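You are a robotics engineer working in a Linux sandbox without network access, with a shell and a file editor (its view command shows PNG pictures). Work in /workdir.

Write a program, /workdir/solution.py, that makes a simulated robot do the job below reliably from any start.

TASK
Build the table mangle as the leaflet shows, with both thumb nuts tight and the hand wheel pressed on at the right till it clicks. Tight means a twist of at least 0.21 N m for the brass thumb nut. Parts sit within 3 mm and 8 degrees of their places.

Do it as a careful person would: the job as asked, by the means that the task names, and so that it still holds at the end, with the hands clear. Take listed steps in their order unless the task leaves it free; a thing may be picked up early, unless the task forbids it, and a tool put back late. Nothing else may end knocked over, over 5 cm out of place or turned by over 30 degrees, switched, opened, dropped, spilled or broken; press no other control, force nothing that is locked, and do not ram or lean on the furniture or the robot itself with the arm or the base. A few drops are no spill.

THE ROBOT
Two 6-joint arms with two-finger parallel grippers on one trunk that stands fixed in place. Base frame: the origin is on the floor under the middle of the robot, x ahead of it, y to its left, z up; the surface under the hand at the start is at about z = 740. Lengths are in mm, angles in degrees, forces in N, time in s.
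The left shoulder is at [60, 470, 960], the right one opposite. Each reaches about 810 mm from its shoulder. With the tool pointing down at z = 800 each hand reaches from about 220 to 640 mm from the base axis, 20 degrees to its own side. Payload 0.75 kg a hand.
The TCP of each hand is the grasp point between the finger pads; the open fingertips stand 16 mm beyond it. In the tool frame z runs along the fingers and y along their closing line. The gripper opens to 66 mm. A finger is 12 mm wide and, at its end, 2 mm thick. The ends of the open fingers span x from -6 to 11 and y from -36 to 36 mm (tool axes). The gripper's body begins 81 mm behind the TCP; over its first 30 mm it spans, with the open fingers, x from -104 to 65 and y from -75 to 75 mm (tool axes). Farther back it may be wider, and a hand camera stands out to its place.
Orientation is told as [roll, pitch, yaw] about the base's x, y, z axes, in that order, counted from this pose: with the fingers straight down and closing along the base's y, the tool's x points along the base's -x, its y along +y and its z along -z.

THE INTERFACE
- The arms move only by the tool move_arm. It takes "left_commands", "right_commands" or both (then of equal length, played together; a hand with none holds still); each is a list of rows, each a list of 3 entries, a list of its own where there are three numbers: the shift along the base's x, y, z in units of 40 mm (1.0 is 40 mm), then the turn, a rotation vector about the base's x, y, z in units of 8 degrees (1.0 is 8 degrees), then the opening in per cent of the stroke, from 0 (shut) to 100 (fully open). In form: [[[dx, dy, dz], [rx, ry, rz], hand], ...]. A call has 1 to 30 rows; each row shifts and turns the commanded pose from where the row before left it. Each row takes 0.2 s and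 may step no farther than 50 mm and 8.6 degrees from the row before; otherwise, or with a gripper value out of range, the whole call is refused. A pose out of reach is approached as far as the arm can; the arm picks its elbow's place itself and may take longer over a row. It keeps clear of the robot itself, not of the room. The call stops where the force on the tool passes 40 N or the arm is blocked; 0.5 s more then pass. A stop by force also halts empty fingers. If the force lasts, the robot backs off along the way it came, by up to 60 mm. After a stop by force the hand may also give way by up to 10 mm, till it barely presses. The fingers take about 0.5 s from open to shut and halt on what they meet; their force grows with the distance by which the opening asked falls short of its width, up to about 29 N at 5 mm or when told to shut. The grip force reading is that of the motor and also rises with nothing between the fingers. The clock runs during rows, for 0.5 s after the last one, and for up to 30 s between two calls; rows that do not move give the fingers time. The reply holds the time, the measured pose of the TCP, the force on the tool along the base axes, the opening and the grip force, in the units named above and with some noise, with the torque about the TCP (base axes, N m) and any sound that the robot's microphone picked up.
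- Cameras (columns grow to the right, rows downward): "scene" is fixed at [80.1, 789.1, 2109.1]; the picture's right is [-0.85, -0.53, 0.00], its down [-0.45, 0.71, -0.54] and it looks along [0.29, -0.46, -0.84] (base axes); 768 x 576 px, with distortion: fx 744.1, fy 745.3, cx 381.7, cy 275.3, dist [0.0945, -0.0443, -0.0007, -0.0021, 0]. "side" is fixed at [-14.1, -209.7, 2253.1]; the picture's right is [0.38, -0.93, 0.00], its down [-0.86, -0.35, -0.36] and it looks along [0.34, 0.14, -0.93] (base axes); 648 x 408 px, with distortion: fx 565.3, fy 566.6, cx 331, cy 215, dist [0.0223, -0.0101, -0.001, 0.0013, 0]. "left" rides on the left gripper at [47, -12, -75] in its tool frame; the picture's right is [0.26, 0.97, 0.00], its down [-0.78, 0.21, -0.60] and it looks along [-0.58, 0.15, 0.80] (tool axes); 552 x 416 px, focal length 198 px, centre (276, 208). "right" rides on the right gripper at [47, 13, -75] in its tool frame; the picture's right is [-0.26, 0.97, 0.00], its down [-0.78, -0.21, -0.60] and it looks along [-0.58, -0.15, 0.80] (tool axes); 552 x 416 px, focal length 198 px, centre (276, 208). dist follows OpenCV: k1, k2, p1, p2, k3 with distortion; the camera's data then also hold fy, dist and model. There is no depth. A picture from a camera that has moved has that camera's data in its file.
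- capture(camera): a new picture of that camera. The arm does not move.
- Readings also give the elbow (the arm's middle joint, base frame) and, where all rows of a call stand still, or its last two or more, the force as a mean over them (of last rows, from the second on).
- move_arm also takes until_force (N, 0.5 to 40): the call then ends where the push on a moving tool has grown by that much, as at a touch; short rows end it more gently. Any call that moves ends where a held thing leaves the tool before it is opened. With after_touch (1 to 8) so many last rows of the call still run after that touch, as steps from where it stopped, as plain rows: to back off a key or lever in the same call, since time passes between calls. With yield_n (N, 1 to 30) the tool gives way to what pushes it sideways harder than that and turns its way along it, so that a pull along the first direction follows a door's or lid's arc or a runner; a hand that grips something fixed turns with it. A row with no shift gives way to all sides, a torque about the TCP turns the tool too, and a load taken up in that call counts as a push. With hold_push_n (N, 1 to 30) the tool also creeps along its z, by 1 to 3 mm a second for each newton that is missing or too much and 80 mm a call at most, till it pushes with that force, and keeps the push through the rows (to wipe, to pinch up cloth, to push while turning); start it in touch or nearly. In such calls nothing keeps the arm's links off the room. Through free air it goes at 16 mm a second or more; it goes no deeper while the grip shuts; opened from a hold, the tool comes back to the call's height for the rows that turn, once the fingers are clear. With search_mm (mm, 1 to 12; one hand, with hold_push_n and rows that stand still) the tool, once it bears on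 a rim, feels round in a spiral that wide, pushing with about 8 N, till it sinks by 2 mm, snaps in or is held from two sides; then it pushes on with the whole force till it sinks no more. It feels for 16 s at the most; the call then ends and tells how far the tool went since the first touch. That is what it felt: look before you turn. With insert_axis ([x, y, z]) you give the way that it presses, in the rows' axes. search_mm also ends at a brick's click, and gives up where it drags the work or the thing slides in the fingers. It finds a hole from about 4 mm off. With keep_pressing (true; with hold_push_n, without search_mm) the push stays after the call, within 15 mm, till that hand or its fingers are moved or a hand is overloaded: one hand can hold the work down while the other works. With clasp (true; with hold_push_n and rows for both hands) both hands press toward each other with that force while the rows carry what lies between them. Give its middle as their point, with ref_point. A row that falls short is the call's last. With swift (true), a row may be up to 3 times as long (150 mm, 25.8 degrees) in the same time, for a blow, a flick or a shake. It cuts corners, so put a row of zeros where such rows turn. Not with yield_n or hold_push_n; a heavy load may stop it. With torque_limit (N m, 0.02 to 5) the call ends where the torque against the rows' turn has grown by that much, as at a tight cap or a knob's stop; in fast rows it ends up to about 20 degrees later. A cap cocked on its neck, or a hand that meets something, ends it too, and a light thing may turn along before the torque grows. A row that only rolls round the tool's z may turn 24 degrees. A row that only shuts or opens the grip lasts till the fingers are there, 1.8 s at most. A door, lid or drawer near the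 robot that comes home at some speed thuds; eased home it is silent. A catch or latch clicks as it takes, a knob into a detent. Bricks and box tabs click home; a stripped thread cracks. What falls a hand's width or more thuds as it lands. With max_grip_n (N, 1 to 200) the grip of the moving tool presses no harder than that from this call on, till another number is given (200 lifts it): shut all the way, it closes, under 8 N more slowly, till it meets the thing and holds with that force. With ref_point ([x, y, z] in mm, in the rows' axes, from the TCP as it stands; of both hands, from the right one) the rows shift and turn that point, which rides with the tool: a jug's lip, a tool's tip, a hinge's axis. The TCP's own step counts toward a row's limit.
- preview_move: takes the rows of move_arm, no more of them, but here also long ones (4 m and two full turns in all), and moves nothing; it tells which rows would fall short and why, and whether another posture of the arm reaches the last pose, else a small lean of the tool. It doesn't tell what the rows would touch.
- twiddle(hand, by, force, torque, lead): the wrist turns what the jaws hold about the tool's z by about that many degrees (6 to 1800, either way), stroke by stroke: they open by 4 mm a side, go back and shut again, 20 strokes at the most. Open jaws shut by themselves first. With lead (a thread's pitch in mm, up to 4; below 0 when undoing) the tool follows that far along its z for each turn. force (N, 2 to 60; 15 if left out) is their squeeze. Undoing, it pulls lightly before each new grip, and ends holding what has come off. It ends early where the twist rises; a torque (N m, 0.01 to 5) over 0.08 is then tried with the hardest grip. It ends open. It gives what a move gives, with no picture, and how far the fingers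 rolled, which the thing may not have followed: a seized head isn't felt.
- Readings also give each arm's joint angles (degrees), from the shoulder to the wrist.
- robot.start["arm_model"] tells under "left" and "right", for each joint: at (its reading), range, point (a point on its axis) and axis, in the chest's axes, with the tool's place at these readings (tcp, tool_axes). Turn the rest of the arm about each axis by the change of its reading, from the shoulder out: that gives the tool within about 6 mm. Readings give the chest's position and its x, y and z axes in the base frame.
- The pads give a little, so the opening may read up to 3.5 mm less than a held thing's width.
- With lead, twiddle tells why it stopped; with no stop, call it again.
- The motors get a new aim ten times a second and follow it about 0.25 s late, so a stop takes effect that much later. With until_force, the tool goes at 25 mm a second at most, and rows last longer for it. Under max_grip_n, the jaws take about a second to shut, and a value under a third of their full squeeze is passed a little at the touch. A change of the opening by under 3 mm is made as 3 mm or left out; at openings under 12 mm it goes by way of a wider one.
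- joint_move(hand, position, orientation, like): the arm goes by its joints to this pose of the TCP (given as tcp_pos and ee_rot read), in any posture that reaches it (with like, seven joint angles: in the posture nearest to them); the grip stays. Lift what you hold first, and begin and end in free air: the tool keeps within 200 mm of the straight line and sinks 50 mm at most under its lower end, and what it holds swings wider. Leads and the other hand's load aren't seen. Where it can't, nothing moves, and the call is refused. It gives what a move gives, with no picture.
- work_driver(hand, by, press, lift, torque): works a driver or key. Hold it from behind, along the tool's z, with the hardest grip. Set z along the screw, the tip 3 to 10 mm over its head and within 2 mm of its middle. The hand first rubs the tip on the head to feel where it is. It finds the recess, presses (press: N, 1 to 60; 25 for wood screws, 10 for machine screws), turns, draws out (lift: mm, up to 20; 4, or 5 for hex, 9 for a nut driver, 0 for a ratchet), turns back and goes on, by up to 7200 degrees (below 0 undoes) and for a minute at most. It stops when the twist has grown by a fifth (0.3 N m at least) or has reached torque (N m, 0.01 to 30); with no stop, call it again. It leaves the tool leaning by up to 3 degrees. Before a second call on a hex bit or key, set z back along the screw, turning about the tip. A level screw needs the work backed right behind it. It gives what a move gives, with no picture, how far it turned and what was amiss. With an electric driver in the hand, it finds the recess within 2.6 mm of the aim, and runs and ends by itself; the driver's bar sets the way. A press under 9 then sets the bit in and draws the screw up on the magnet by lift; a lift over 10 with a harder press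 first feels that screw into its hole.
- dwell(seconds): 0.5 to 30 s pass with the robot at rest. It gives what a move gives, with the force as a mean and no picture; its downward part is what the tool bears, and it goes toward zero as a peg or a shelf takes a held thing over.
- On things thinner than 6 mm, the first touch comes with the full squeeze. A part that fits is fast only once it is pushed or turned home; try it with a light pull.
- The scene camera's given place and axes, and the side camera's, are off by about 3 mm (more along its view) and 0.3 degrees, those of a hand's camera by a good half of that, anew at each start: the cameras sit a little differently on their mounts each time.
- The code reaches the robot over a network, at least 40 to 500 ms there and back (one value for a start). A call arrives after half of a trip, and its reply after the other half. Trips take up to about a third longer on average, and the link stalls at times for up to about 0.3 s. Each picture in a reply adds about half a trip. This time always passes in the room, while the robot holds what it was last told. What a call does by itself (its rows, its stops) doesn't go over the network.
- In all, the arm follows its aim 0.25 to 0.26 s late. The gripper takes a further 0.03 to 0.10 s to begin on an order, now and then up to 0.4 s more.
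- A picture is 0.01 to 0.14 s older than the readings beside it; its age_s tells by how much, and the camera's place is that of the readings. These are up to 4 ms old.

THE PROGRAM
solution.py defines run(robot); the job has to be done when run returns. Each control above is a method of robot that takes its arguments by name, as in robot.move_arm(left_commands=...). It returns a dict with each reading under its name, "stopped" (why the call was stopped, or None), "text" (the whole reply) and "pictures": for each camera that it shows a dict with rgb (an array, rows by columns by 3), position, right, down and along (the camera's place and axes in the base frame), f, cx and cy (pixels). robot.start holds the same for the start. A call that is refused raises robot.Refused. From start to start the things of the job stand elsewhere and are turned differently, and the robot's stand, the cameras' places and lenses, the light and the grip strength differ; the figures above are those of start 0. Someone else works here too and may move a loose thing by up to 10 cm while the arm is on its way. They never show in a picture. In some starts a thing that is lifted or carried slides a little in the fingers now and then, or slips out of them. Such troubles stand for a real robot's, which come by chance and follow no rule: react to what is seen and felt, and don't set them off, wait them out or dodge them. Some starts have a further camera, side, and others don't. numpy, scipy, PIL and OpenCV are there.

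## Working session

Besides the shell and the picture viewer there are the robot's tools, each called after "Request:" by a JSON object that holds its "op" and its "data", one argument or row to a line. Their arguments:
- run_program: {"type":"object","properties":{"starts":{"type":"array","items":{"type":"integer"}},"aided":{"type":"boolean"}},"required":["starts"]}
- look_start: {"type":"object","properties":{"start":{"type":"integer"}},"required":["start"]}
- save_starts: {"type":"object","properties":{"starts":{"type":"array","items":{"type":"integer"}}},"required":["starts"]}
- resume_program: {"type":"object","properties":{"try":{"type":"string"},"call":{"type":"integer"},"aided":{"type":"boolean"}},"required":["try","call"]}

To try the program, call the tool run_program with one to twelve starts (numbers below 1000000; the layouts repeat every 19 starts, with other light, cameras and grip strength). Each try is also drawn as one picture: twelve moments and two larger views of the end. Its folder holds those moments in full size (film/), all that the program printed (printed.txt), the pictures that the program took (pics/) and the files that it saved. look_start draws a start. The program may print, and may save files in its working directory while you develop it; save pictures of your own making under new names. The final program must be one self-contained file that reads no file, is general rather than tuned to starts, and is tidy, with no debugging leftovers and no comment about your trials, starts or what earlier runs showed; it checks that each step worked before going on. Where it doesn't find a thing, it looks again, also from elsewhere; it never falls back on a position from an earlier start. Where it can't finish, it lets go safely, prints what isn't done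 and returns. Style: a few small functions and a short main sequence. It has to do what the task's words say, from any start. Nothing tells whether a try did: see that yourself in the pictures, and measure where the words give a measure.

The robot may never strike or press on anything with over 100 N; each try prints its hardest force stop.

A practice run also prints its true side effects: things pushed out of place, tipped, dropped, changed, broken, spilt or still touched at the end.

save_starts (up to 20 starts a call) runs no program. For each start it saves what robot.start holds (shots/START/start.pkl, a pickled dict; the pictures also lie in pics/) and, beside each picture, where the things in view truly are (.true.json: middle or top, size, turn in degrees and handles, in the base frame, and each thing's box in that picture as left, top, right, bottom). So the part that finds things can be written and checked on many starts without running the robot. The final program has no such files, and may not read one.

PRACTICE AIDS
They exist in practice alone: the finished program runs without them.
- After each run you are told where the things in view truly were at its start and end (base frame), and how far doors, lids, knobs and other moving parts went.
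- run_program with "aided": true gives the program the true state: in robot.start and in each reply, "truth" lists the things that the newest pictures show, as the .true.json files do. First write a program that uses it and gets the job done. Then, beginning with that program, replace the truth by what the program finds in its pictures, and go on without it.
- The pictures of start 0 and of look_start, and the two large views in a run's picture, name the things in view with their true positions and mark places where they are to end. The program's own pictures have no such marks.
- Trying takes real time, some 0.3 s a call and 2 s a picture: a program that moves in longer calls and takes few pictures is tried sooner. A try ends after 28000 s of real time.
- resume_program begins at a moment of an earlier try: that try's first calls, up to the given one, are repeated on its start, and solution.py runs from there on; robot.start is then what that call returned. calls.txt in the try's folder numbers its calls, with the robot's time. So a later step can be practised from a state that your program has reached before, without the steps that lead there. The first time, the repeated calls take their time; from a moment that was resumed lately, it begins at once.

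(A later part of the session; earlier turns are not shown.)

```bash
cd /workdir; cat src/a_geo.py src/b_kin.py src/c_shape.py src/d_models.py
```

```text
"""Builds the table mangle with two arms, guided by the hand cameras.

Lengths are in mm and angles in degrees; a pose is a 4 x 4 matrix in the base frame.
"""
import collections
import contextlib
import itertools

import cv2
import numpy as np
from numpy.linalg import inv, norm
from scipy.optimize import least_squares
from scipy.spatial import ConvexHull
from scipy.spatial.transform import Rotation


class Trouble(Exception):
    """A step did not work out."""


class NoWay(Trouble):
    """No plan was found."""


# ---------------------------------------------------------------- poses

X, Y, Z = 0, 1, 2


def turn(axis, degrees):
    """Rotation(s) about a coordinate axis."""
    a = np.radians(degrees)
    i, j = (axis + 1) % 3, (axis + 2) % 3
    T = np.tile(np.eye(4), np.shape(a) + (1, 1))
    T[..., i, i] = T[..., j, j] = np.cos(a)
    T[..., j, i], T[..., i, j] = np.sin(a), -np.sin(a)
    return T


def shift(x=0, y=0, z=0):
    T = np.eye(4)
    T[:3, 3] = x, y, z
    return T


def carry(T, points):
    """The points as seen from outside the pose(s) T."""
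    return points @ np.swapaxes(T[..., :3, :3], -1, -2) + T[..., None, :3, 3]


def pose_of(step):
    """Pose(s) from a shift and a rotation vector."""
    T = np.tile(np.eye(4), step.shape[:-1] + (1, 1))
    T[..., :3, 3], T[..., :3, :3] = step[..., :3], Rotation.from_rotvec(step[..., 3:], degrees=True).as_matrix()
    return T


def step_between(A, B):
    """Shift and rotation vector, in base axes, that lead from pose(s) A to B."""
    spin = Rotation.from_matrix(B[..., :3, :3] @ np.swapaxes(A[..., :3, :3], -1, -2))
    return np.concatenate([B[..., :3, 3] - A[..., :3, 3], spin.as_rotvec(degrees=True)], -1)


def stepped(T, step):
    """Pose T after a shift and a turn about its own origin, both in base axes."""
    return shift(*T[:3, 3]) @ pose_of(step) @ shift(*-T[:3, 3]) @ T


def grid(reach, spacing):
    """Steps that shift along the table, by up to reach each way."""
    spots = np.arange(-reach, reach + 1, spacing)
    return np.array([(x, y, 0, 0, 0, 0) for x in spots for y in spots], float)


def unit(v):
    return v / np.maximum(norm(v, axis=-1, keepdims=True), 1e-9)
# ---------------------------------------------------------------- kinematics

SIDE = {'left': -1, 'right': 1}
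UPPER_ARM, FOREARM, HAND_LENGTH = (60, 0, 300), 300, 199.7


def shoulder(hand):
    return np.array([60, -470 * SIDE[hand], 960.0])


def links(hand, q):
    """Poses of upper arm, forearm, wrist and tool for joint angles q."""
    s, q = SIDE[hand], np.moveaxis(np.asarray(q, float), -1, 0)
    upper = shift(*shoulder(hand)) @ turn(Z, s * q[0]) @ turn(Y, q[1])
    fore = upper @ shift(*UPPER_ARM) @ turn(Y, q[2])
    wrist = fore @ shift(z=FOREARM) @ turn(Z, s * q[3]) @ turn(Y, q[4])
    return upper, fore, wrist, wrist @ turn(Z, s * q[5]) @ shift(z=HAND_LENGTH)


def forward(hand, q):
    return links(hand, q)[3]


def inverse(hand, T, bend):
    """Joint angles for tool pose(s) T, the wrist bent by the sign of bend; NaN if out of reach."""
    s, a, b = SIDE[hand], norm(UPPER_ARM), FOREARM
    w = T[..., :3, 3] - HAND_LENGTH * T[..., :3, 2] - shoulder(hand)
    d, crook = norm(w, axis=-1), np.arctan2(UPPER_ARM[0], UPPER_ARM[2])
    with np.errstate(invalid='ignore'):
        elbow = np.arccos((d * d - a * a - b * b) / (2 * a * b)) + crook
        lift = np.arccos(w[..., 2] / d) - np.arccos((d * d + a * a - b * b) / (2 * a * d)) - crook
    waist = np.arctan2(w[..., 1], w[..., 0])
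    M = turn(Y, -np.degrees(lift + elbow)) @ turn(Z, -np.degrees(waist)) @ T
    k = np.where(np.asarray(bend) < 0, -1, 1)
    return np.degrees(np.stack([s * waist, lift, elbow,
                                s * np.arctan2(k * M[..., 1, 2], k * M[..., 0, 2]),
                                k * np.arccos(np.clip(M[..., 2, 2], -1, 1)),
                                s * np.arctan2(k * M[..., 2, 1], -k * M[..., 2, 0])], -1))


def jacobian(hand, q):
    """Tool step per degree of each joint (6 x 6)."""
    return step_between(forward(hand, q), forward(hand, q + 0.01 * np.eye(6))).T / 0.01


def stages(a, b):
    """Stops on the way between two rows of joint angles, close enough to leave no doubt of the posture.

    The wrist passes its straight position with the other joints at rest."""
    corners = [a, b]
    if a[4] * b[4] < 0:
        straight, bend = a + (b - a) * a[4] / (a[4] - b[4]), np.eye(6)[4] * 9 * np.sign(a[4])
        corners = [a, straight + bend, straight - bend, b]
    return [q for u, v in itertools.pairwise(corners)
            for q in np.linspace(u, v, int((abs(v - u) / [45, 30, 45, 55, 55, 100]).max()) + 2)[1:]]


def fill_in(stops, spacing):
    """Rows of joint angles along the stops, such that the hand moves by about spacing mm a row."""
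    levers = np.radians([800, 800, 500, 250, 250, 120])
    return np.vstack([stops[0], *[np.linspace(a, b, int(norm((b - a) * levers) / spacing) + 2)[1:]
                                  for a, b in itertools.pairwise(stops)]])


def leeway(q):
    """Degrees left to the nearest joint limit or singular posture; negative if there are none."""
    q = np.moveaxis(q, -1, 0)
    room = [110 - abs(q[0]), 68 - q[1], q[1] + 60, q[2] - 18, 160 - q[2], 168 - abs(q[3]),
            abs(q[4]) - 10, 116 - q[4], q[4] + 98, 168 - abs(q[5])]
    return np.nan_to_num(np.min(room, axis=0), nan=-99)
# ---------------------------------------------------------------- shapes


def box(x0, x1, y0, y1, z0, z1):
    return np.array(list(itertools.product((x0, x1), (y0, y1), (z0, z1))), float)


def rod(radius, z0, z1, x=0, y=0, tip=None, sides=20):
    """Upright cylinder, or cone that narrows to the radius tip."""
    a = np.linspace(0, 2 * np.pi, sides, endpoint=False)
    ring = np.c_[np.cos(a), np.sin(a), 0 * a] * (1 + 3.3 / sides ** 2)
    return np.vstack([ring * radius + [x, y, z0], ring * (tip or radius) + [x, y, z1]])


def axle(radius, y0, y1, tip=None):
    return rod(radius, y0, y1, tip=tip)[:, [0, 2, 1]]


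def mirrored(points, axis):
    return [points, points * np.where(np.arange(3) == axis, -1, 1)]


class Shape:
    """Convex solids, each with a colour, their edges rounded. A 'hole' only adds its rim to the outline."""

    def __init__(self, rounding=0, **colours):
        solids = [(ConvexHull(p), colour) for colour, group in colours.items() for p in group]
        edges = [(*edge, colour) for hull, colour in solids for edge in self.edges_of(hull)]
        self.points, self.along, self.face_a, self.face_b, self.edge_colour = map(np.array, zip(*edges))
        bluntness = (self.face_a * self.face_b).sum(1, keepdims=True)
        self.sharp = bluntness[:, 0] < 0.85
        self.rounding = rounding * (self.sharp & (self.edge_colour != 'hole'))[:, None]
        self.cores = self.points - self.rounding * (self.face_a + self.face_b) / (1 + bluntness)
        self.hulls, names = zip(*[s for s in solids if s[1] != 'hole'])
        self.colours = np.array(names + ('',))
        planes = [np.unique(hull.equations.round(4), axis=0) for hull in self.hulls]
        self.planes = np.array([np.resize(p, (max(map(len, planes)), 4)) for p in planes])
        self.plane_counts = [len(p) for p in planes]
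        self.low = np.array([hull.min_bound for hull in self.hulls])
        self.high = np.array([hull.max_bound for hull in self.hulls])
        self.corners = box(*np.c_[self.low.min(0), self.high.max(0)].ravel())
        self.middle = self.corners.mean(0)
        self.radius = norm(self.corners[0] - self.middle)
        self.skins = {}

    @staticmethod
    def edges_of(hull):
        """Samples along the edges: place, direction and the normals of both faces."""
        normals, spacing = hull.equations[:, :3], np.clip(hull.area ** 0.5 / 25, 2, 4)
        for f, (corners, neighbours) in enumerate(zip(hull.simplices, hull.neighbors)):
            for k, g in enumerate(neighbours):
                if g > f and normals[f] @ normals[g] < 0.9999:
                    a, b = hull.points[np.delete(corners, k)]
                    count = max(1, round(norm(b - a) / spacing))
                    for t in (np.arange(count) + 0.5) / count:
                        yield a + t * (b - a), unit(b - a), normals[f], normals[g]

    def skin(self, spacing):
        """Points all over the surface."""
        if spacing not in self.skins:
            cloud = [hull.points for hull in self.hulls] + [self.points[self.edge_colour != 'hole']]
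            for a, b, c in (hull.points[t] for hull in self.hulls for t in hull.simplices):
                u, v = np.meshgrid(*[np.linspace(0, 1, int(1.5 * norm(e - a) / spacing) + 2) for e in (b, c)])
                cloud.append(a + np.outer(u[u + v <= 1], b - a) + np.outer(v[u + v <= 1], c - a))
            cloud = np.vstack(cloud)
            self.skins[spacing] = cloud[np.unique(cloud // spacing, axis=0, return_index=True)[1]]
        return self.skins[spacing]

    def gap(self, points, far):
        """Distance of the points from the shape, up to far; negative inside."""
        gap = np.full(len(points), float(far))
        near = np.flatnonzero(((points > self.corners[0] - far) & (points < self.corners[-1] + far)).all(1))
        for planes, count, low, high in zip(self.planes, self.plane_counts, self.low, self.high):
            i = near[((points[near] > low - far) & (points[near] < high + far)).all(1)]
            if len(i):
                gap[i] = np.minimum(gap[i], (points[i] @ planes[:count, :3].T + planes[:count, 3]).max(1))
        return gap

    def cast(self, eye, rays):
        """Where the rays first meet the shape: multiple of the ray, colour and normal."""
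        rays = np.where(abs(rays) < 1e-9, 1e-9, rays)
        a, b = (self.low - eye) / rays[:, None], (self.high - eye) / rays[:, None]
        ray, solid = np.nonzero(np.maximum(np.minimum(a, b).max(2), 0) < np.maximum(a, b).min(2))
        planes = self.planes[solid]
        slope = np.einsum('npk,nk->np', planes[..., :3], rays[ray]) + 1e-12
        t = -(planes[..., :3] @ eye + planes[..., 3]) / slope
        entries = np.where(slope < 0, t, -np.inf)
        entry = entries.max(1, initial=-np.inf)
        hit = np.flatnonzero((entry > 0) & (entry < np.where(slope > 0, t, np.inf).min(1, initial=np.inf)))
        hit = hit[np.argsort(-entry[hit])]
        depth, which, normal = np.full(len(rays), np.inf), np.full(len(rays), -1), np.zeros_like(rays)
        depth[ray[hit]], which[ray[hit]] = entry[hit], solid[hit]
        normal[ray[hit]] = planes[hit, entries[hit].argmax(1), :3]
        return depth, self.colours[which], normal


class Body:
    """A shape at a pose."""

    def __init__(self, shape, pose=None):
        self.shape, self.pose = shape, pose

    def middle(self):
        return carry(self.pose, self.shape.middle[None])[0]

    def cast(self, eye, rays):
        return self.shape.cast(carry(inv(self.pose), eye[None])[0], rays @ self.pose[:3, :3])


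def gaps(shape, poses, bodies, spacing=5, far=20):
    """Least distance, up to far, between the shape at each of the poses and the bodies."""
    least = np.full(len(poses), float(far))
    for body in bodies:
        T = inv(body.pose) @ poses
        corners = carry(T, shape.corners)
        near = np.flatnonzero(((corners.max(1) > body.shape.corners[0] - far)
                               & (corners.min(1) < body.shape.corners[-1] + far)).all(1))
        if len(near):
            points = carry(T[near], shape.skin(spacing)).reshape(-1, 3)
            least[near] = np.minimum(least[near], body.shape.gap(points, far).reshape(len(near), -1).min(1))
    return least
# ---------------------------------------------------------------- the robot and the things

# A finger's y counts outward from its pad.
FINGER = Shape(hand=[np.vstack([box(-2.5, 8, 0, 2.5, 16, 16), box(-6, 11.5, 1, 8, 0, 0),
                                box(-22, 19, 4.5, 23, -40, -40)]),
                     box(-25, 22, 5, 27, -74, -40), axle(13, 5, 26) + [18, 0, -52]])
PALM = {hand: Shape(hand=[box(-26, 26, -76, 76, -105, -73), box(-39, 39, -45, 45, -140, -73),
                          box(38, 66, 12 * s - 12, 12 * s + 12, -96, -72),
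                          box(-113, -39, -28, 28, -140, -95), box(-38, 38, -38, 38, -235, -140)])
        for hand, s in SIDE.items()}
UPPER_LINK = Shape(hand=[box(-45, 45, -50, 50, 40, 340), box(0, 100, -50, 50, 260, 340)])
FORE_LINK = Shape(hand=[box(-38, 38, -42, 42, -40, 320)])
PLATFORM = Body(Shape(hand=[box(-300, 185, -700, 700, 0, 840)]), np.eye(4))
TABLE = Shape(table=[box(-272, 450, -700, 700, -100, 0)])


def finger_poses(tool, width):
    out = np.eye(4) + np.multiply.outer(width / 2, shift(y=1) - np.eye(4))
    return [tool @ out, tool @ np.diag([1., -1, 1, 1]) @ out]


def both_ways(points):
    return [piece for half in mirrored(points, X) for piece in mirrored(half, Y)]


def wall(a, b, inner_a, inner_b, height):
    return np.array([[*corner, z] for corner in (a, b, inner_a, inner_b) for z in (0, height)])


# The frame's origin lies on the table, midway between the slots; y runs along the rollers.
# Each part has the frame's axes as it sits in the mangle, but for the wheel, whose axis is z.
FRAME = Shape(1.5, green=[box(-69.7, 49.3, -124.6, 124.6, 1.3, 10.4), *mirrored(box(-26.4, 26.4, 87.2, 102.9, 10.4, 49.5), Y),
                          *mirrored(box(-63.7, -26.4, 87.2, 102.9, 10.4, 66.6), Y),
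                          *both_ways(box(12.6, 26.4, 87.2, 102.9, 49.5, 166.3))],
              steel=[*mirrored(rod(3.85, 66.6, 80.4, -52, 95), Y), *mirrored(rod(3.85, 80.4, 83.8, -52, 95, 2.6), Y),
                     rod(2.7, 166.3, 191, -19.5, 95), rod(2.7, 166.3, 191, 19.5, -95)])
LEAFLET = Shape(white=[carry(turn(Y, 33), box(0, 3, -214, 214, 0, 317))])
LEAFLET_ZONE = Shape(white=[np.vstack([box(95, 450, -620, 50, 0, 0), box(260, 450, -620, 50, 280, 280)])])
REST = Shape(wood=[box(-74, 74, -70, 70, 0, 8), *both_ways(box(17, 27, 52, 68, 8, 15)),
                   *both_ways(box(57.5, 67.5, 52, 68, 8, 15))])
PAN = Shape(tin=[box(-26, 26, -81, 81, 0, 2), *mirrored(box(27.5, 28.7, -78, 78, 0, 23.5), X),
                 *mirrored(box(-23, 23, 82.8, 84, 0, 23.5), Y),
                 *both_ways(wall((28.7, 78), (27, 82.3), (27.5, 78), (26.2, 81.5), 23.5)),
                 *both_ways(wall((23, 84), (27, 82.3), (23, 82.8), (26.2, 81.5), 23.5))])
BEARING = Shape(1, wood=[box(-11.9, 11.9, -8.75, 8.75, 0, 14.8), *mirrored(box(-17.8, 17.8, 8.75, 12.45, 0, 14.8), Y),
                         *mirrored(box(5.7, 11.9, -8.75, 8.75, 14.8, 26.7), X),
                         *both_ways(box(5.7, 17.8, 8.75, 12.45, 14.8, 26.7))])
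GREY_ROLLER = Shape(grey=[axle(20, -75, 75)], steel=[axle(4.9, -137, 111), axle(3.5, -141, -137, 4.9),
                                                      *mirrored(axle(12.3, 75, 81, 4.9), Y)])
CREAM_ROLLER = Shape(brass=[*mirrored(axle(11.8, 75, 103), Y), *mirrored(axle(16.9, 75, 82), Y),
                            *mirrored(axle(16.9, 82, 85.8, 11.8), Y)], cream=[axle(20, -75.2, 75.2)])
ROLLERS = GREY_ROLLER, CREAM_ROLLER
BLOCK = Shape(1, black=[box(-11.9, 11.9, -8.8, 8.8, 0, 19.4), *mirrored(box(-17.9, 17.9, 8.8, 12.5, 5.7, 19.4), Y)],
              steel=[rod(3.85, 19.4, 25.5), rod(3.85, 25.5, 28.9, tip=2.6)])
BUFFER = Shape(0.5, red=[rod(10.9, 0, 24.4)], hole=[rod(4.5, 0, 24.4)])
BAR = Shape(1, green=[box(-28.1, 28.1, -111.9, 111.9, 0, 8.1), box(-8, 8, -47, 47, 8.1, 25.5)],
            hole=[rod(3.6, 0, 8.1, -19.5, 95), rod(3.6, 0, 8.1, 19.5, -95)])
NUT = Shape(0.6, brass=[rod(7.85, 0, 6.2), rod(13.4, 6.2, 17.1)], hole=[rod(3, 0, 17.1)])
BOARD = Shape(1, wood=[box(-21, 21, -110.2, 110.2, 0, 11.8)], hole=mirrored(rod(4.6, 0, 11.8, 0, 95), Y))
RIM = np.vstack([carry(turn(Z, a), box(37, 46.3, 0, 0, 0, 9.5)) for a in (0, 22.5)])
WHEEL = Shape(red=[rod(11.7, 0, 33.5), *carry(turn(Z, np.arange(16) * 22.5), RIM),
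                   *carry(turn(Z, np.arange(4) * 90), box(11, 37.5, -2.7, 2.7, 1.9, 6.8))],
              wood=[rod(5.3, 9.5, 32, 40.7)])
```

```bash
cd /workdir; cat src/e_vision.py src/f_arm.py
```

```text
# ---------------------------------------------------------------- seeing

# Colours beside the table's: centre and spread of log(R/G), log(B/G) and log(G).
COLOURS = {'green': ((-0.52, -0.16, -1.0), (0.22, 0.2, 1.0)),
           'red': ((1.1, -0.13, -1.7), (0.5, 0.35, 1.5)),
           'wood': ((0.37, -0.46, -1.1), (0.19, 0.24, 1.3)),
           'brass': ((0.36, -1.22, -0.8), (0.38, 0.4, 1.3)),
           'black': ((-0.02, 0.1, -1.8), (0.15, 0.18, 0.75)),
           'grey': ((-0.05, 0.13, -0.9), (0.1, 0.09, 0.55)),
           'tin': ((0.0, 0.14, -0.6), (0.14, 0.08, 0.8))}
Tracing = collections.namedtuple('Tracing', 'points normals inner')


def sample(image, pixels):
    """Interpolated values at an array of pixel rows."""
    return cv2.remap(image, pixels.astype(np.float32), None, cv2.INTER_LINEAR, borderMode=cv2.BORDER_REPLICATE)


class Camera:
    """A hand camera at a pose of the tool, with the fingers before it."""

    def __init__(self, arm, tool):
        self.focal, self.centre, self.in_tool, self.width = arm.focal, arm.centre, arm.camera_in_tool(), arm.width
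        self.pose = tool @ self.in_tool

    def tool(self):
        return self.pose @ inv(self.in_tool)

    def eye(self):
        return self.pose[:3, 3]

    def pixels(self, points):
        local = carry(inv(self.pose), points)
        return self.focal * local[..., :2] / np.maximum(local[..., 2:], 1e-3) + self.centre

    def rays(self, pixels):
        """Rays of unit depth through the pixels."""
        return np.c_[(pixels - self.centre) / self.focal, np.ones(len(pixels))] @ self.pose[:3, :3].T

    def shows(self, points, others=()):
        """Which points lie in the picture, hidden neither by the hand nor by other bodies."""
        pixels = self.pixels(points)
        seen = (pixels > 4).all(1) & (pixels < 2 * self.centre - [5, 28]).all(1)
        for body in [Body(FINGER, T) for T in finger_poses(self.tool(), self.width)] + list(others):
            i = np.flatnonzero(seen)
            rays, to = points[i] - self.eye(), body.middle() - self.eye()
            i = i[norm(np.cross(unit(rays), to), axis=1) < body.shape.radius]
            if len(i):
                seen[i] = body.cast(self.eye(), points[i] - self.eye())[0] > 0.995
        return seen


def camera_pose(picture):
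    T = shift(*picture['position'])
    T[:3, :3] = Rotation.from_matrix(np.transpose([picture[k] for k in ('right', 'down', 'along')])).as_matrix()
    return T


class View(Camera):
    """A picture of a hand camera."""

    def __init__(self, arm, picture):
        super().__init__(arm, arm.tool())
        self.hand, self.q, self.rgb = arm.hand, arm.q, np.float32(picture['rgb'])
        self.as_read = inv(forward(self.hand, self.q)) @ camera_pose(picture)
        self.pose = arm.drift @ self.pose_with(arm.errors)
        self.tones, self.shares = None, {}

    def pose_with(self, errors):
        """The camera's pose, given the arm's errors: those of the joints, the camera's mount and the base."""
        return shift(*errors[12:]) @ forward(self.hand, self.q + errors[:6]) @ self.as_read @ pose_of(errors[6:12])

    def balance(self, table, usual):
        """Takes the table's colour in this picture as the measure for all colours."""
        spots = carry(table, np.array(list(itertools.product(range(-220, 160, 8), range(-450, 450, 8), [0]))))
        logs = np.log(cv2.GaussianBlur(self.rgb, (0, 0), 0.6) + 6)
        tones = np.dstack([logs[..., 0] - logs[..., 1], logs[..., 2] - logs[..., 1], logs[..., 1]])
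        found = sample(tones, np.vstack([self.pixels(spots[self.shows(spots)]), self.centre])[None])[0]
        found = found[found[:, 2] > np.percentile(found[:, 2], 90) - 0.4]
        level = np.median(found, axis=0) if len(found) > 100 else np.zeros(3)
        if usual is not None:
            level = np.r_[usual[:2], level[2] if abs(level - usual)[:2].max() < 0.05 and len(found) > 100 else usual[2]]
        self.tones = np.float32(tones - level)
        return level

    def share(self, colour):
        """How much each pixel looks like the colour, from 0 to 1."""
        if colour not in self.shares:
            centre, spread = np.float32(COLOURS[colour])
            self.shares[colour] = 1 / (1 + (((self.tones - centre) / spread) ** 2).sum(2) ** 3 / 8)
        return self.shares[colour]


def outline(view, body, others, reach):
    """Edge samples that the view should show: model points, pixels, outward normals, inner colours."""
    shape, eye = body.shape, view.eye()
    if isinstance(shape, Tracing):
        points, normals, inner = (column[view.shows(carry(body.pose, shape.points), others)] for column in shape)
        return points, view.pixels(carry(body.pose, points)), normals, inner
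    sight = carry(inv(body.pose), eye[None]) - shape.points
    a, b = (sight * shape.face_a).sum(1) > 0, (sight * shape.face_b).sum(1) > 0
    i = np.flatnonzero((a != b) | (a & b & shape.sharp))
    points = carry(body.pose, shape.points[i])
    depth = (points - eye) @ view.pose[:3, 2]
    keep = (depth > 20) & (body.cast(eye, points - eye)[0] > 1 - 0.4 / norm(points - eye, axis=1))
    i, points, depth = i[keep], points[keep], depth[keep, None]
    pixels = view.pixels(points)
    normals = unit(view.pixels(points + shape.along[i] @ body.pose[:3, :3].T * 0.1) - pixels)[:, ::-1] * [1, -1]
    (t1, c1, n1), (t2, c2, n2) = (body.cast(eye, view.rays(pixels + s * normals)) for s in (1.2, -1.2))
    jump = abs(np.minimum(t1, 999) - np.minimum(t2, 999)) > 0.07 * depth[:, 0]
    keep = (c1 != c2) | jump | ((c1 != '') & ((n1 * n2).sum(1) < 0.85)) | (shape.edge_colour[i] == 'hole')
    normals[t1 < t2] *= -1
    inner = np.where(c1 == c2, '', np.where(t1 < t2, c1, c2))
    for s in (-min(reach, 3) - 1, 0, 2):
        keep[keep] = view.shows((eye + depth * view.rays(pixels + s * normals))[keep], others)
    i = i[keep]
    out, rim = unit(shape.face_a[i] + shape.face_b[i]), unit(np.cross(shape.along[i], sight[i]))
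    out = np.where((a != b)[i, None], rim * np.sign((rim * out).sum(1, keepdims=True)), out)
    points = shape.cores[i] + shape.rounding[i] * out
    return points, view.pixels(carry(body.pose, points)), normals[keep], inner[keep]


def find_edges(view, pixels, normals, inner, reach):
    """Distance along each normal to the edge in the picture, and whether there is one.

    Far-reaching searches go by the colour inside, near ones by any change."""
    steps = np.arange(-reach - 1, reach + 1.01, 0.5)
    lines = pixels[:, None] + steps[:, None] * normals[:, None]
    profile = sample(view.rgb, lines)
    strength = norm(profile[:, 2:] - profile[:, :-2], axis=2) / np.sqrt(4 * profile.mean((1, 2)) + 1)[:, None]
    if reach > 3:
        strength[inner == ''] = 0
        for colour in set(inner) & set(COLOURS):
            share = sample(view.share(colour), lines[inner == colour])
            strength[inner == colour] = 4 * (share[:, :-2] - share[:, 2:])
    steps = steps[1:-1]
    best = np.clip((strength * np.exp(-0.5 * (steps / reach) ** 2)).argmax(1), 1, len(steps) - 2)
    a, b, c = (strength[np.arange(len(best)), best + k] for k in (-1, 0, 1))
    offset = steps[best] + 0.25 * np.clip((a - c) / np.minimum(a - 2 * b + c, -1e-6), -2, 2)
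    return offset, (b >= a) & (b >= c) & (b > 0.4)


def trace(view, body, others):
    """The body's edges just as the view shows them; they can stand for its shape while it moves little before the camera."""
    points, pixels, normals, inner = outline(view, body, others, 2)
    offset, found = find_edges(view, pixels, normals, inner, 2)
    depth = carry(inv(view.pose) @ body.pose, points)[:, 2:]
    points = carry(inv(body.pose), view.eye() + depth * view.rays(pixels + offset[:, None] * normals))
    return Tracing(points[found], normals[found], inner[found])


class Fit:
    """Moves a body so that its edges meet those in the views.

    doubt tells how far it may be off in shift and turn, along the axes of the pose pivot."""

    def __init__(self, body, views, others, doubt, pivot, reaches=(3, 2, 2), step=np.zeros(6)):
        self.pivot, self.step = pivot, step
        self.body = Body(body.shape, pivot @ pose_of(step) @ inv(pivot) @ body.pose)
        self.prior = self.weight = np.diag(1 / np.maximum(doubt, 1e-3) ** 2)
        self.expected, self.score = 0, 0
        for reach in reaches:
            matches = [m for m in (self.match(view, others, reach) for view in views) if m]
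            for _ in range(3):
                self.improve(matches, reach)
                self.body.pose = self.pivot @ pose_of(self.step) @ inv(self.pivot) @ body.pose
            self.expected = sum(m[4] for m in matches)
            self.met = sum((abs(self.misses(*m[:4])) < reach / 2).sum() for m in matches)
            self.score = self.met / (self.expected + 10)
        self.pose = self.body.pose

    def match(self, view, others, reach):
        points, pixels, normals, inner = outline(view, self.body, others, reach)
        if len(points) > 5:
            offset, found = find_edges(view, pixels, normals, inner, reach)
            return view, points[found], normals[found], (pixels + offset[:, None] * normals)[found], len(points)

    def misses(self, view, points, normals, targets):
        return ((targets - view.pixels(carry(self.body.pose, points))) * normals).sum(1)

    def improve(self, matches, reach):
        """One robust Gauss-Newton step."""
        self.weight, pull = self.prior.copy(), -self.prior @ self.step
        for view, points, normals, targets, count in matches:
            miss, world = self.misses(view, points, normals, targets), carry(self.body.pose, points)
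            local = carry(inv(view.pose), world)
            slope = np.c_[normals, -(normals * local[:, :2]).sum(1) / local[:, 2]] * view.focal / local[:, 2:]
            slope = slope @ view.pose[:3, :3].T @ self.pivot[:3, :3]
            J = np.c_[slope, np.radians(np.cross(carry(inv(self.pivot), world) - self.step[:3], slope))]
            w = 1 / (1 + (miss / (0.3 * reach)) ** 2) / (0.3 * reach) ** 2 / max(1, count / 40)
            self.weight += J.T @ (J * w[:, None])
            pull += J.T @ (miss * w)
        self.step = self.step + np.linalg.solve(self.weight, pull)


def best_fit(body, views, others, doubt, pivot, reaches=(3, 3, 2, 2)):
    """Like Fit, but begun from the most promising of many trial steps."""
    random, starts = np.random.default_rng(0), [np.zeros(6)]
    outlines = [(view, *outline(view, body, others, 3)) for view in views]
    outlines = [(view, *(a[::len(a) // 120 + 1] for a in arrays)) for view, *arrays in outlines if len(arrays[0]) > 5]

    def merit(steps):
        poses, total = pivot @ pose_of(steps) @ inv(pivot) @ body.pose, -0.004 * ((steps / doubt) ** 2).sum(1)
        for view, points, _, normals, inner in outlines:
            within, beyond = (view.pixels(carry(poses, points)) + s * normals for s in (-1.8, 1.8))
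            fit = np.tanh(norm(np.sqrt(sample(view.rgb, within)) - np.sqrt(sample(view.rgb, beyond)), axis=2) / 2)
            for colour in set(inner) & set(COLOURS):
                a, b = (sample(view.share(colour), pixels[:, inner == colour]) for pixels in (within, beyond))
                fit[:, inner == colour] += 0.7 * (a - b) + 0.3 * a
            total += fit.mean(1) / len(outlines)
        return total

    steps = random.normal(size=(1500, 6)) * doubt
    steps = steps[np.argsort(-merit(steps))[:25]]
    for scale in (0.25, 0.1):
        trials = steps[:, None] + random.normal(size=(len(steps), 40, 6)) * doubt * scale
        merits = merit(trials.reshape(-1, 6)).reshape(len(steps), -1)
        steps = trials[np.arange(len(steps)), merits.argmax(1)][np.argsort(-merits.max(1))]
    for step in steps:
        if len(starts) < 4 and all(norm((step - start) / doubt) > 0.8 for start in starts[1:]):
            starts.append(step)
    fits = [Fit(body, views, others, doubt, pivot, reaches, step) for step in starts]
    return max(fits, key=lambda fit: fit.score + 0.5 * merit(fit.step[None])[0])


def cautious_fit(body, views, others, usual, wide, pivot, reaches=(3, 2, 2)):
    """A fit within the usual doubt, unless one within the wide doubt is clearly better."""
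    near, far = Fit(body, views, others, usual, pivot, reaches), best_fit(body, views, others, wide, pivot, reaches)
    return far if far.score > 1.15 * near.score and far.met > 1.15 * near.met + 6 else near


def cover(body, view, doubt, random):
    """The camera's pose, up to far off the view's, at which the body's outline encloses its colour best."""
    colour, steps = body.shape.colours[0], np.zeros((1, 6))
    points, _, normals, inner = outline(view, body, [], 3)
    chosen = random.permutation(np.flatnonzero(inner == colour))[:200]
    if len(chosen) < 20:
        return view.pose
    points, normals = carry(inv(view.pose) @ body.pose, points[chosen]), normals[chosen]
    for scale, blur, keep in ((1, 5, 100), (0.3, 3.5, 40), (0.15, 2.5, 15), (0.07, 1.5, 1)):
        steps = steps[random.integers(len(steps), size=3000)] + random.normal(size=(3000, 6)) * doubt * scale
        share, pixels = cv2.GaussianBlur(view.share(colour), (0, 0), blur), view.pixels(carry(view.pose @ pose_of(steps), points))
        merit = (sample(share, pixels - blur * normals) - sample(share, pixels + blur * normals)).mean(1)
        steps = steps[np.argsort(0.002 * ((steps / doubt) ** 2).sum(1) - merit)[:keep]]
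    return view.pose @ inv(pose_of(steps[0]))


def evidence(body, view, others):
    """How many more of the body's edges and colours the view shows than chance would."""
    _, pixels, normals, inner = outline(view, body, others, 2)
    if not len(pixels):
        return 0
    offset, found = find_edges(view, pixels, normals, inner, 2)
    shares = [sample(view.share(colour), (pixels - 1.2 * normals)[None, inner == colour])
              for colour in set(inner) & set(COLOURS)]
    return (found & (abs(offset) < 1.3)).sum() - 0.35 * len(pixels) + sum((share - 0.5).sum() for share in shares)


def plan_view(shape, rest):
    """Points on top of the resting shape that have its main colour, and points around it."""
    body, corners = Body(shape, rest), carry(rest, shape.corners)
    low, high = corners.min(0), corners.max(0)
    spacing, margin = np.prod((high - low)[:2]) ** 0.5 / 8, 0.3 * high[2] + 2
    axes = [np.arange(a - margin - spacing, b + margin + 2 * spacing, spacing) for a, b in zip(low[:2], high[:2])]
    grid = np.array(list(itertools.product(*[a - a.mean() + m for a, m in zip(axes, (low + high) / 2)], [0])))
    eye = np.array([0, 0, 1e5])
    depth, colour, _ = body.cast(eye, grid - eye)
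    distance = norm(grid[:, None] - grid[colour != ''], axis=2).min(1)
    inside = colour == shape.colours[0]
    ring = grid[(distance > margin + spacing / 2) & (distance <= margin + 1.5 * spacing)]
    return eye + depth[inside, None] * (grid[inside] - eye), ring + [0, 0, high[2] / 2]


def spot(view, shape, rest, places, others):
    """Poses on the table at which the resting shape would cover its colour best, with that measure."""
    share, (inside, ring) = view.share(shape.colours[0]), plan_view(shape, rest)
    anchor = inside[norm(inside - inside.mean(0), axis=1).argmin()]
    places = places + [0, 0, anchor[2]]
    places = places[sample(share, view.pixels(places)) > 0.4]
    places = places[view.shows(places, others)]
    for body in others:
        places = places[body.shape.gap(carry(inv(body.pose), places), 10) > 6]
    if not len(places):
        return []
    turns = turn(Z, np.arange(0, 360, 15 if shape.radius < 70 else 7.5)) @ shift(*-anchor)
    scores = np.array([sample(share, view.pixels(places[:, None] + carry(T, inside))).mean(1)
                       - sample(share, view.pixels(places[:, None] + carry(T, ring))).mean(1) for T in turns])
    found = []
    while len(found) < 3 and scores.max() > 0.25:
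        k, i = np.unravel_index(scores.argmax(), scores.shape)
        found.append((scores[k, i], shift(*places[i]) @ turns[k] @ rest))
        scores[:, norm(places - places[i], axis=1) < shape.radius] = 0
    return found
# ---------------------------------------------------------------- moving one arm

STROKE = 66.0
ROW_GRAIN = np.repeat([0.1, 0.01], 3)  # to which the robot rounds a row's shift and turn
ARM_WEIGHTS = np.array([9.5, 6.9, 3.7])  # N, lumped at the elbow, the wrist and the TCP
SOFTNESS = np.array([0, 0.171, 0.14, 0.53, 0.4, 0])  # degrees that each joint sags under 1 N m
GIVE = np.array([0.8, 0.27, 0.3, 1.2, 0.37, 0])  # the same for what the hand pushes against
FRICTION, FRICTION_GROWTH = np.array([0.07, 0.29, 0.45, 0.19, 0.2, 0.14]), np.array([0, 0.082, 0, 0, 0, 0])
MOST_STRAIN = 11.2  # N m; near this torque the shoulder rises slowly, beyond it not at all
MOST_WAIST_TORQUE = 7.7
ROUGH, FINE = np.array([4, 4, 6, 2, 2, 2]), np.array([1.5, 1.5, 2, 1.5, 1.5, 1.5])


class Stopped(Trouble):
    """The robot ended a move early."""


class Arm:
    """One arm. Poses are true ones; joint angles are as the arm reads them.

    A joint sags under its load, and only moves once its aim is far enough ahead to overcome
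    its friction; so all aims lead by that much."""

    def __init__(self, robot, hand):
        self.robot, self.hand = robot, hand
        self.errors, self.drift, self.opening, self.load, self.heard = np.zeros(15), np.eye(4), 100, None, ''
        self.read(robot.start)
        self.aim, self.aim_known, self.heading = forward(hand, self.q), False, np.zeros(6)
        picture = robot.start['pictures'][hand]
        self.focal, self.centre = picture['f'], np.array([picture['cx'], picture['cy']])
        self.mount = inv(forward(hand, self.q)) @ camera_pose(picture)
        self.table_tone = None

    def read(self, reply):
        q = np.delete(reply[self.hand + '_joint angles'], 2)
        J, miss = jacobian(self.hand, q)[:3], reply[self.hand + '_tcp_pos'] - forward(self.hand, q)[:3, 3]
        self.q = q + J.T @ np.linalg.solve(J @ J.T + 12 * np.eye(3), miss)
        self.width, self.reply = reply[self.hand + '_grip_width'], reply
        self.heard += str(reply.get('heard', ''))
        self.force, self.torque = (np.array(reply[self.hand + name]) for name in ('_ft_force', '_wrist_torque'))

    def base(self):
        return self.drift @ shift(*self.errors[12:])

    def tool(self, q=None):
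        return self.base() @ forward(self.hand, (self.q if q is None else q) + self.errors[:6])

    def joints(self, tool, bend=None):
        bend = self.q[4] if bend is None else bend
        return inverse(self.hand, inv(self.base()) @ tool, bend) - self.errors[:6]

    def camera_in_tool(self):
        return self.mount @ pose_of(self.errors[6:12])

    def pieces(self, q, width):
        """Shapes of the arm, with their poses at joint angles q and the spacing to test them at."""
        upper, fore, _, tool = (self.base() @ link for link in links(self.hand, q + self.errors[:6]))
        return [(UPPER_LINK, upper, 25), (FORE_LINK, fore, 12), *hand_pieces(self.hand, tool, width)]

    def bodies(self):
        return [Body(shape, pose) for shape, pose, _ in self.pieces(self.q, self.width)]

    def torques(self, q, load=None):
        """What each joint has to bear against gravity."""
        load = load or self.load
        nudged = links(self.hand, np.asarray(q)[..., None, :] + 0.01 * np.eye(7, 6))[1:]
        energy = np.stack([link[..., 2, 3] for link in nudged], -1) @ (ARM_WEIGHTS + [0, 0, load.weight if load else 0])
        return np.degrees(energy[..., :6] - energy[..., 6:]) / 10

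    def strain(self, q, load=None):
        return -self.torques(q, load)[..., 1]

    def aims(self, q, heading):
        """Joint aims that leave the arm at q, each joint having last moved the way of its heading."""
        torques = self.torques(q)
        return q + SOFTNESS * torques + heading * (FRICTION + FRICTION_GROWTH * abs(torques))

    def take_in(self, reply):
        self.read(reply)
        if reply['stopped'] or 'out of reach' in reply['text']:
            self.aim, self.aim_known, self.heading = forward(self.hand, self.q), False, np.zeros(6)
        if reply['stopped']:
            raise Stopped(f'the {self.hand} arm was {reply["stopped"]}')

    def send(self, aims, lengths, fingers=None, **options):
        """Sets the fingers, if asked, and plays rows that lead through the poses; each takes at least its length in rows."""
        rows = []
        if fingers is not None:
            self.opening = float(np.clip(100 * fingers / STROKE, 0, 100))
            rows.append([[0, 0, 0], [0, 0, 0], self.opening])
        for aim, length in zip(aims, lengths):
            step = step_between(self.aim, aim)
            for left in range(int(max(norm(step[:3]) / 48, norm(step[3:]) / 8.3, length)) + 1, 0, -1):
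                step = np.round(step_between(self.aim, aim) / left / ROW_GRAIN) * ROW_GRAIN
                rows.append([(step[:3] / 40).tolist(), (step[3:] / 8).tolist(), self.opening])
                self.aim = stepped(self.aim, step)
        for i in range(0, len(rows), 30):
            self.take_in(self.robot.move_arm(**{self.hand + '_commands': rows[i:i + 30]}, **options))

    def set_fingers(self, width, **options):
        self.send([self.aim], [0], width, **options)

    def drive(self, path, pace=0, push=np.zeros(3), **options):
        """Goes through the joint angles of the path; each takes one row, or pace rows if that is more.

        The joints lead by as much more as they give way when the hand exerts the force push."""
        path = np.array(path)
        if np.isnan(path).any() or abs(np.diff([self.q, *path], axis=0)).max() > 45:
            raise Trouble(f'the {self.hand} arm cannot go that way')
        if not self.aim_known:
            self.joint_move(self.q)
        steps, headings = np.diff([self.q, *path], axis=0), []
        for step in steps:
            self.heading = np.where(abs(step) > 0.04 / len(path), np.sign(step), self.heading * 0.5 ** (1 / len(path)))
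            headings.append(self.heading)
        rising_rate = np.maximum(2.2 * (MOST_STRAIN + 0.3 - self.strain(path)), 0.3)
        lead = GIVE * np.degrees(push @ jacobian(self.hand, path[-1])[:3]) / 1000
        self.send(forward(self.hand, self.aims(path, np.array(headings)) + lead),
                  np.maximum(-steps[:, 1] / rising_rate, pace - 1), **options)

    def joint_move(self, q):
        """Returns whether the robot took the move."""
        heading = np.clip(q - self.q, -1, 1)
        aim = self.aims(q, heading)
        tool = forward(self.hand, aim)
        angles = Rotation.from_matrix((tool @ turn(Y, 180))[:3, :3]).as_euler('xyz', degrees=True)
        try:
            reply = self.robot.joint_move(hand=self.hand, position=tool[:3, 3].tolist(),
                                          orientation=angles.tolist(), like=np.insert(aim, 2, 0).tolist())
        except self.robot.Refused:
            return False
        self.aim, self.aim_known, self.heading = tool, True, heading
        self.take_in(reply)
        return True

    def swing(self, q):
        """Goes straight through joint space to joint angles nearby; by rows where the shoulder needs time."""
        heavy = q[1] < self.q[1] - 2 and self.strain([self.q, q]).max() > 9.8
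        if heavy or not self.joint_move(q):
            self.drive(fill_in([self.q, q], 30)[1:])
        if abs(q - self.q).max() > 20:
            raise Trouble(f'the {self.hand} arm did not get where it was sent')

    def glide(self, goal, spacing=8, **options):
        """Goes straight to the tool pose, by about spacing mm a row."""
        start, step = self.tool(), step_between(self.tool(), goal)
        count = int(max(norm(step[:3]), 2 * norm(step[3:])) / spacing) + 1
        self.drive(self.joints(np.array([stepped(start, step * (k + 1) / count) for k in range(count)])), **options)

    def settle(self, goal, within=FINE, tries=6, point=np.eye(4)):
        """Corrects until the pose point, which rides with the tool, is where the goal puts it.

        Returns the step that is left."""
        for k in range(tries + 1):
            here = self.tool() @ point
            miss = step_between(here, goal @ point)
            if norm(miss / within) < 1 or k == tries:
                return miss
            J = step_between(here, self.tool(self.q + 0.01 * np.eye(6)) @ point).T / 0.01 / within[:, None]
            damping = np.diag([1, 3, 1, 1, 1, 1]) * 0.06 / within[3] ** 2
            self.drive([self.q + np.linalg.solve(J.T @ J + damping, J.T @ (miss / within))])


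def hand_pieces(hand, tool, width):
    return [(PALM[hand], tool, 9), *[(FINGER, pose, 4) for pose in finger_poses(tool, width)]]
```

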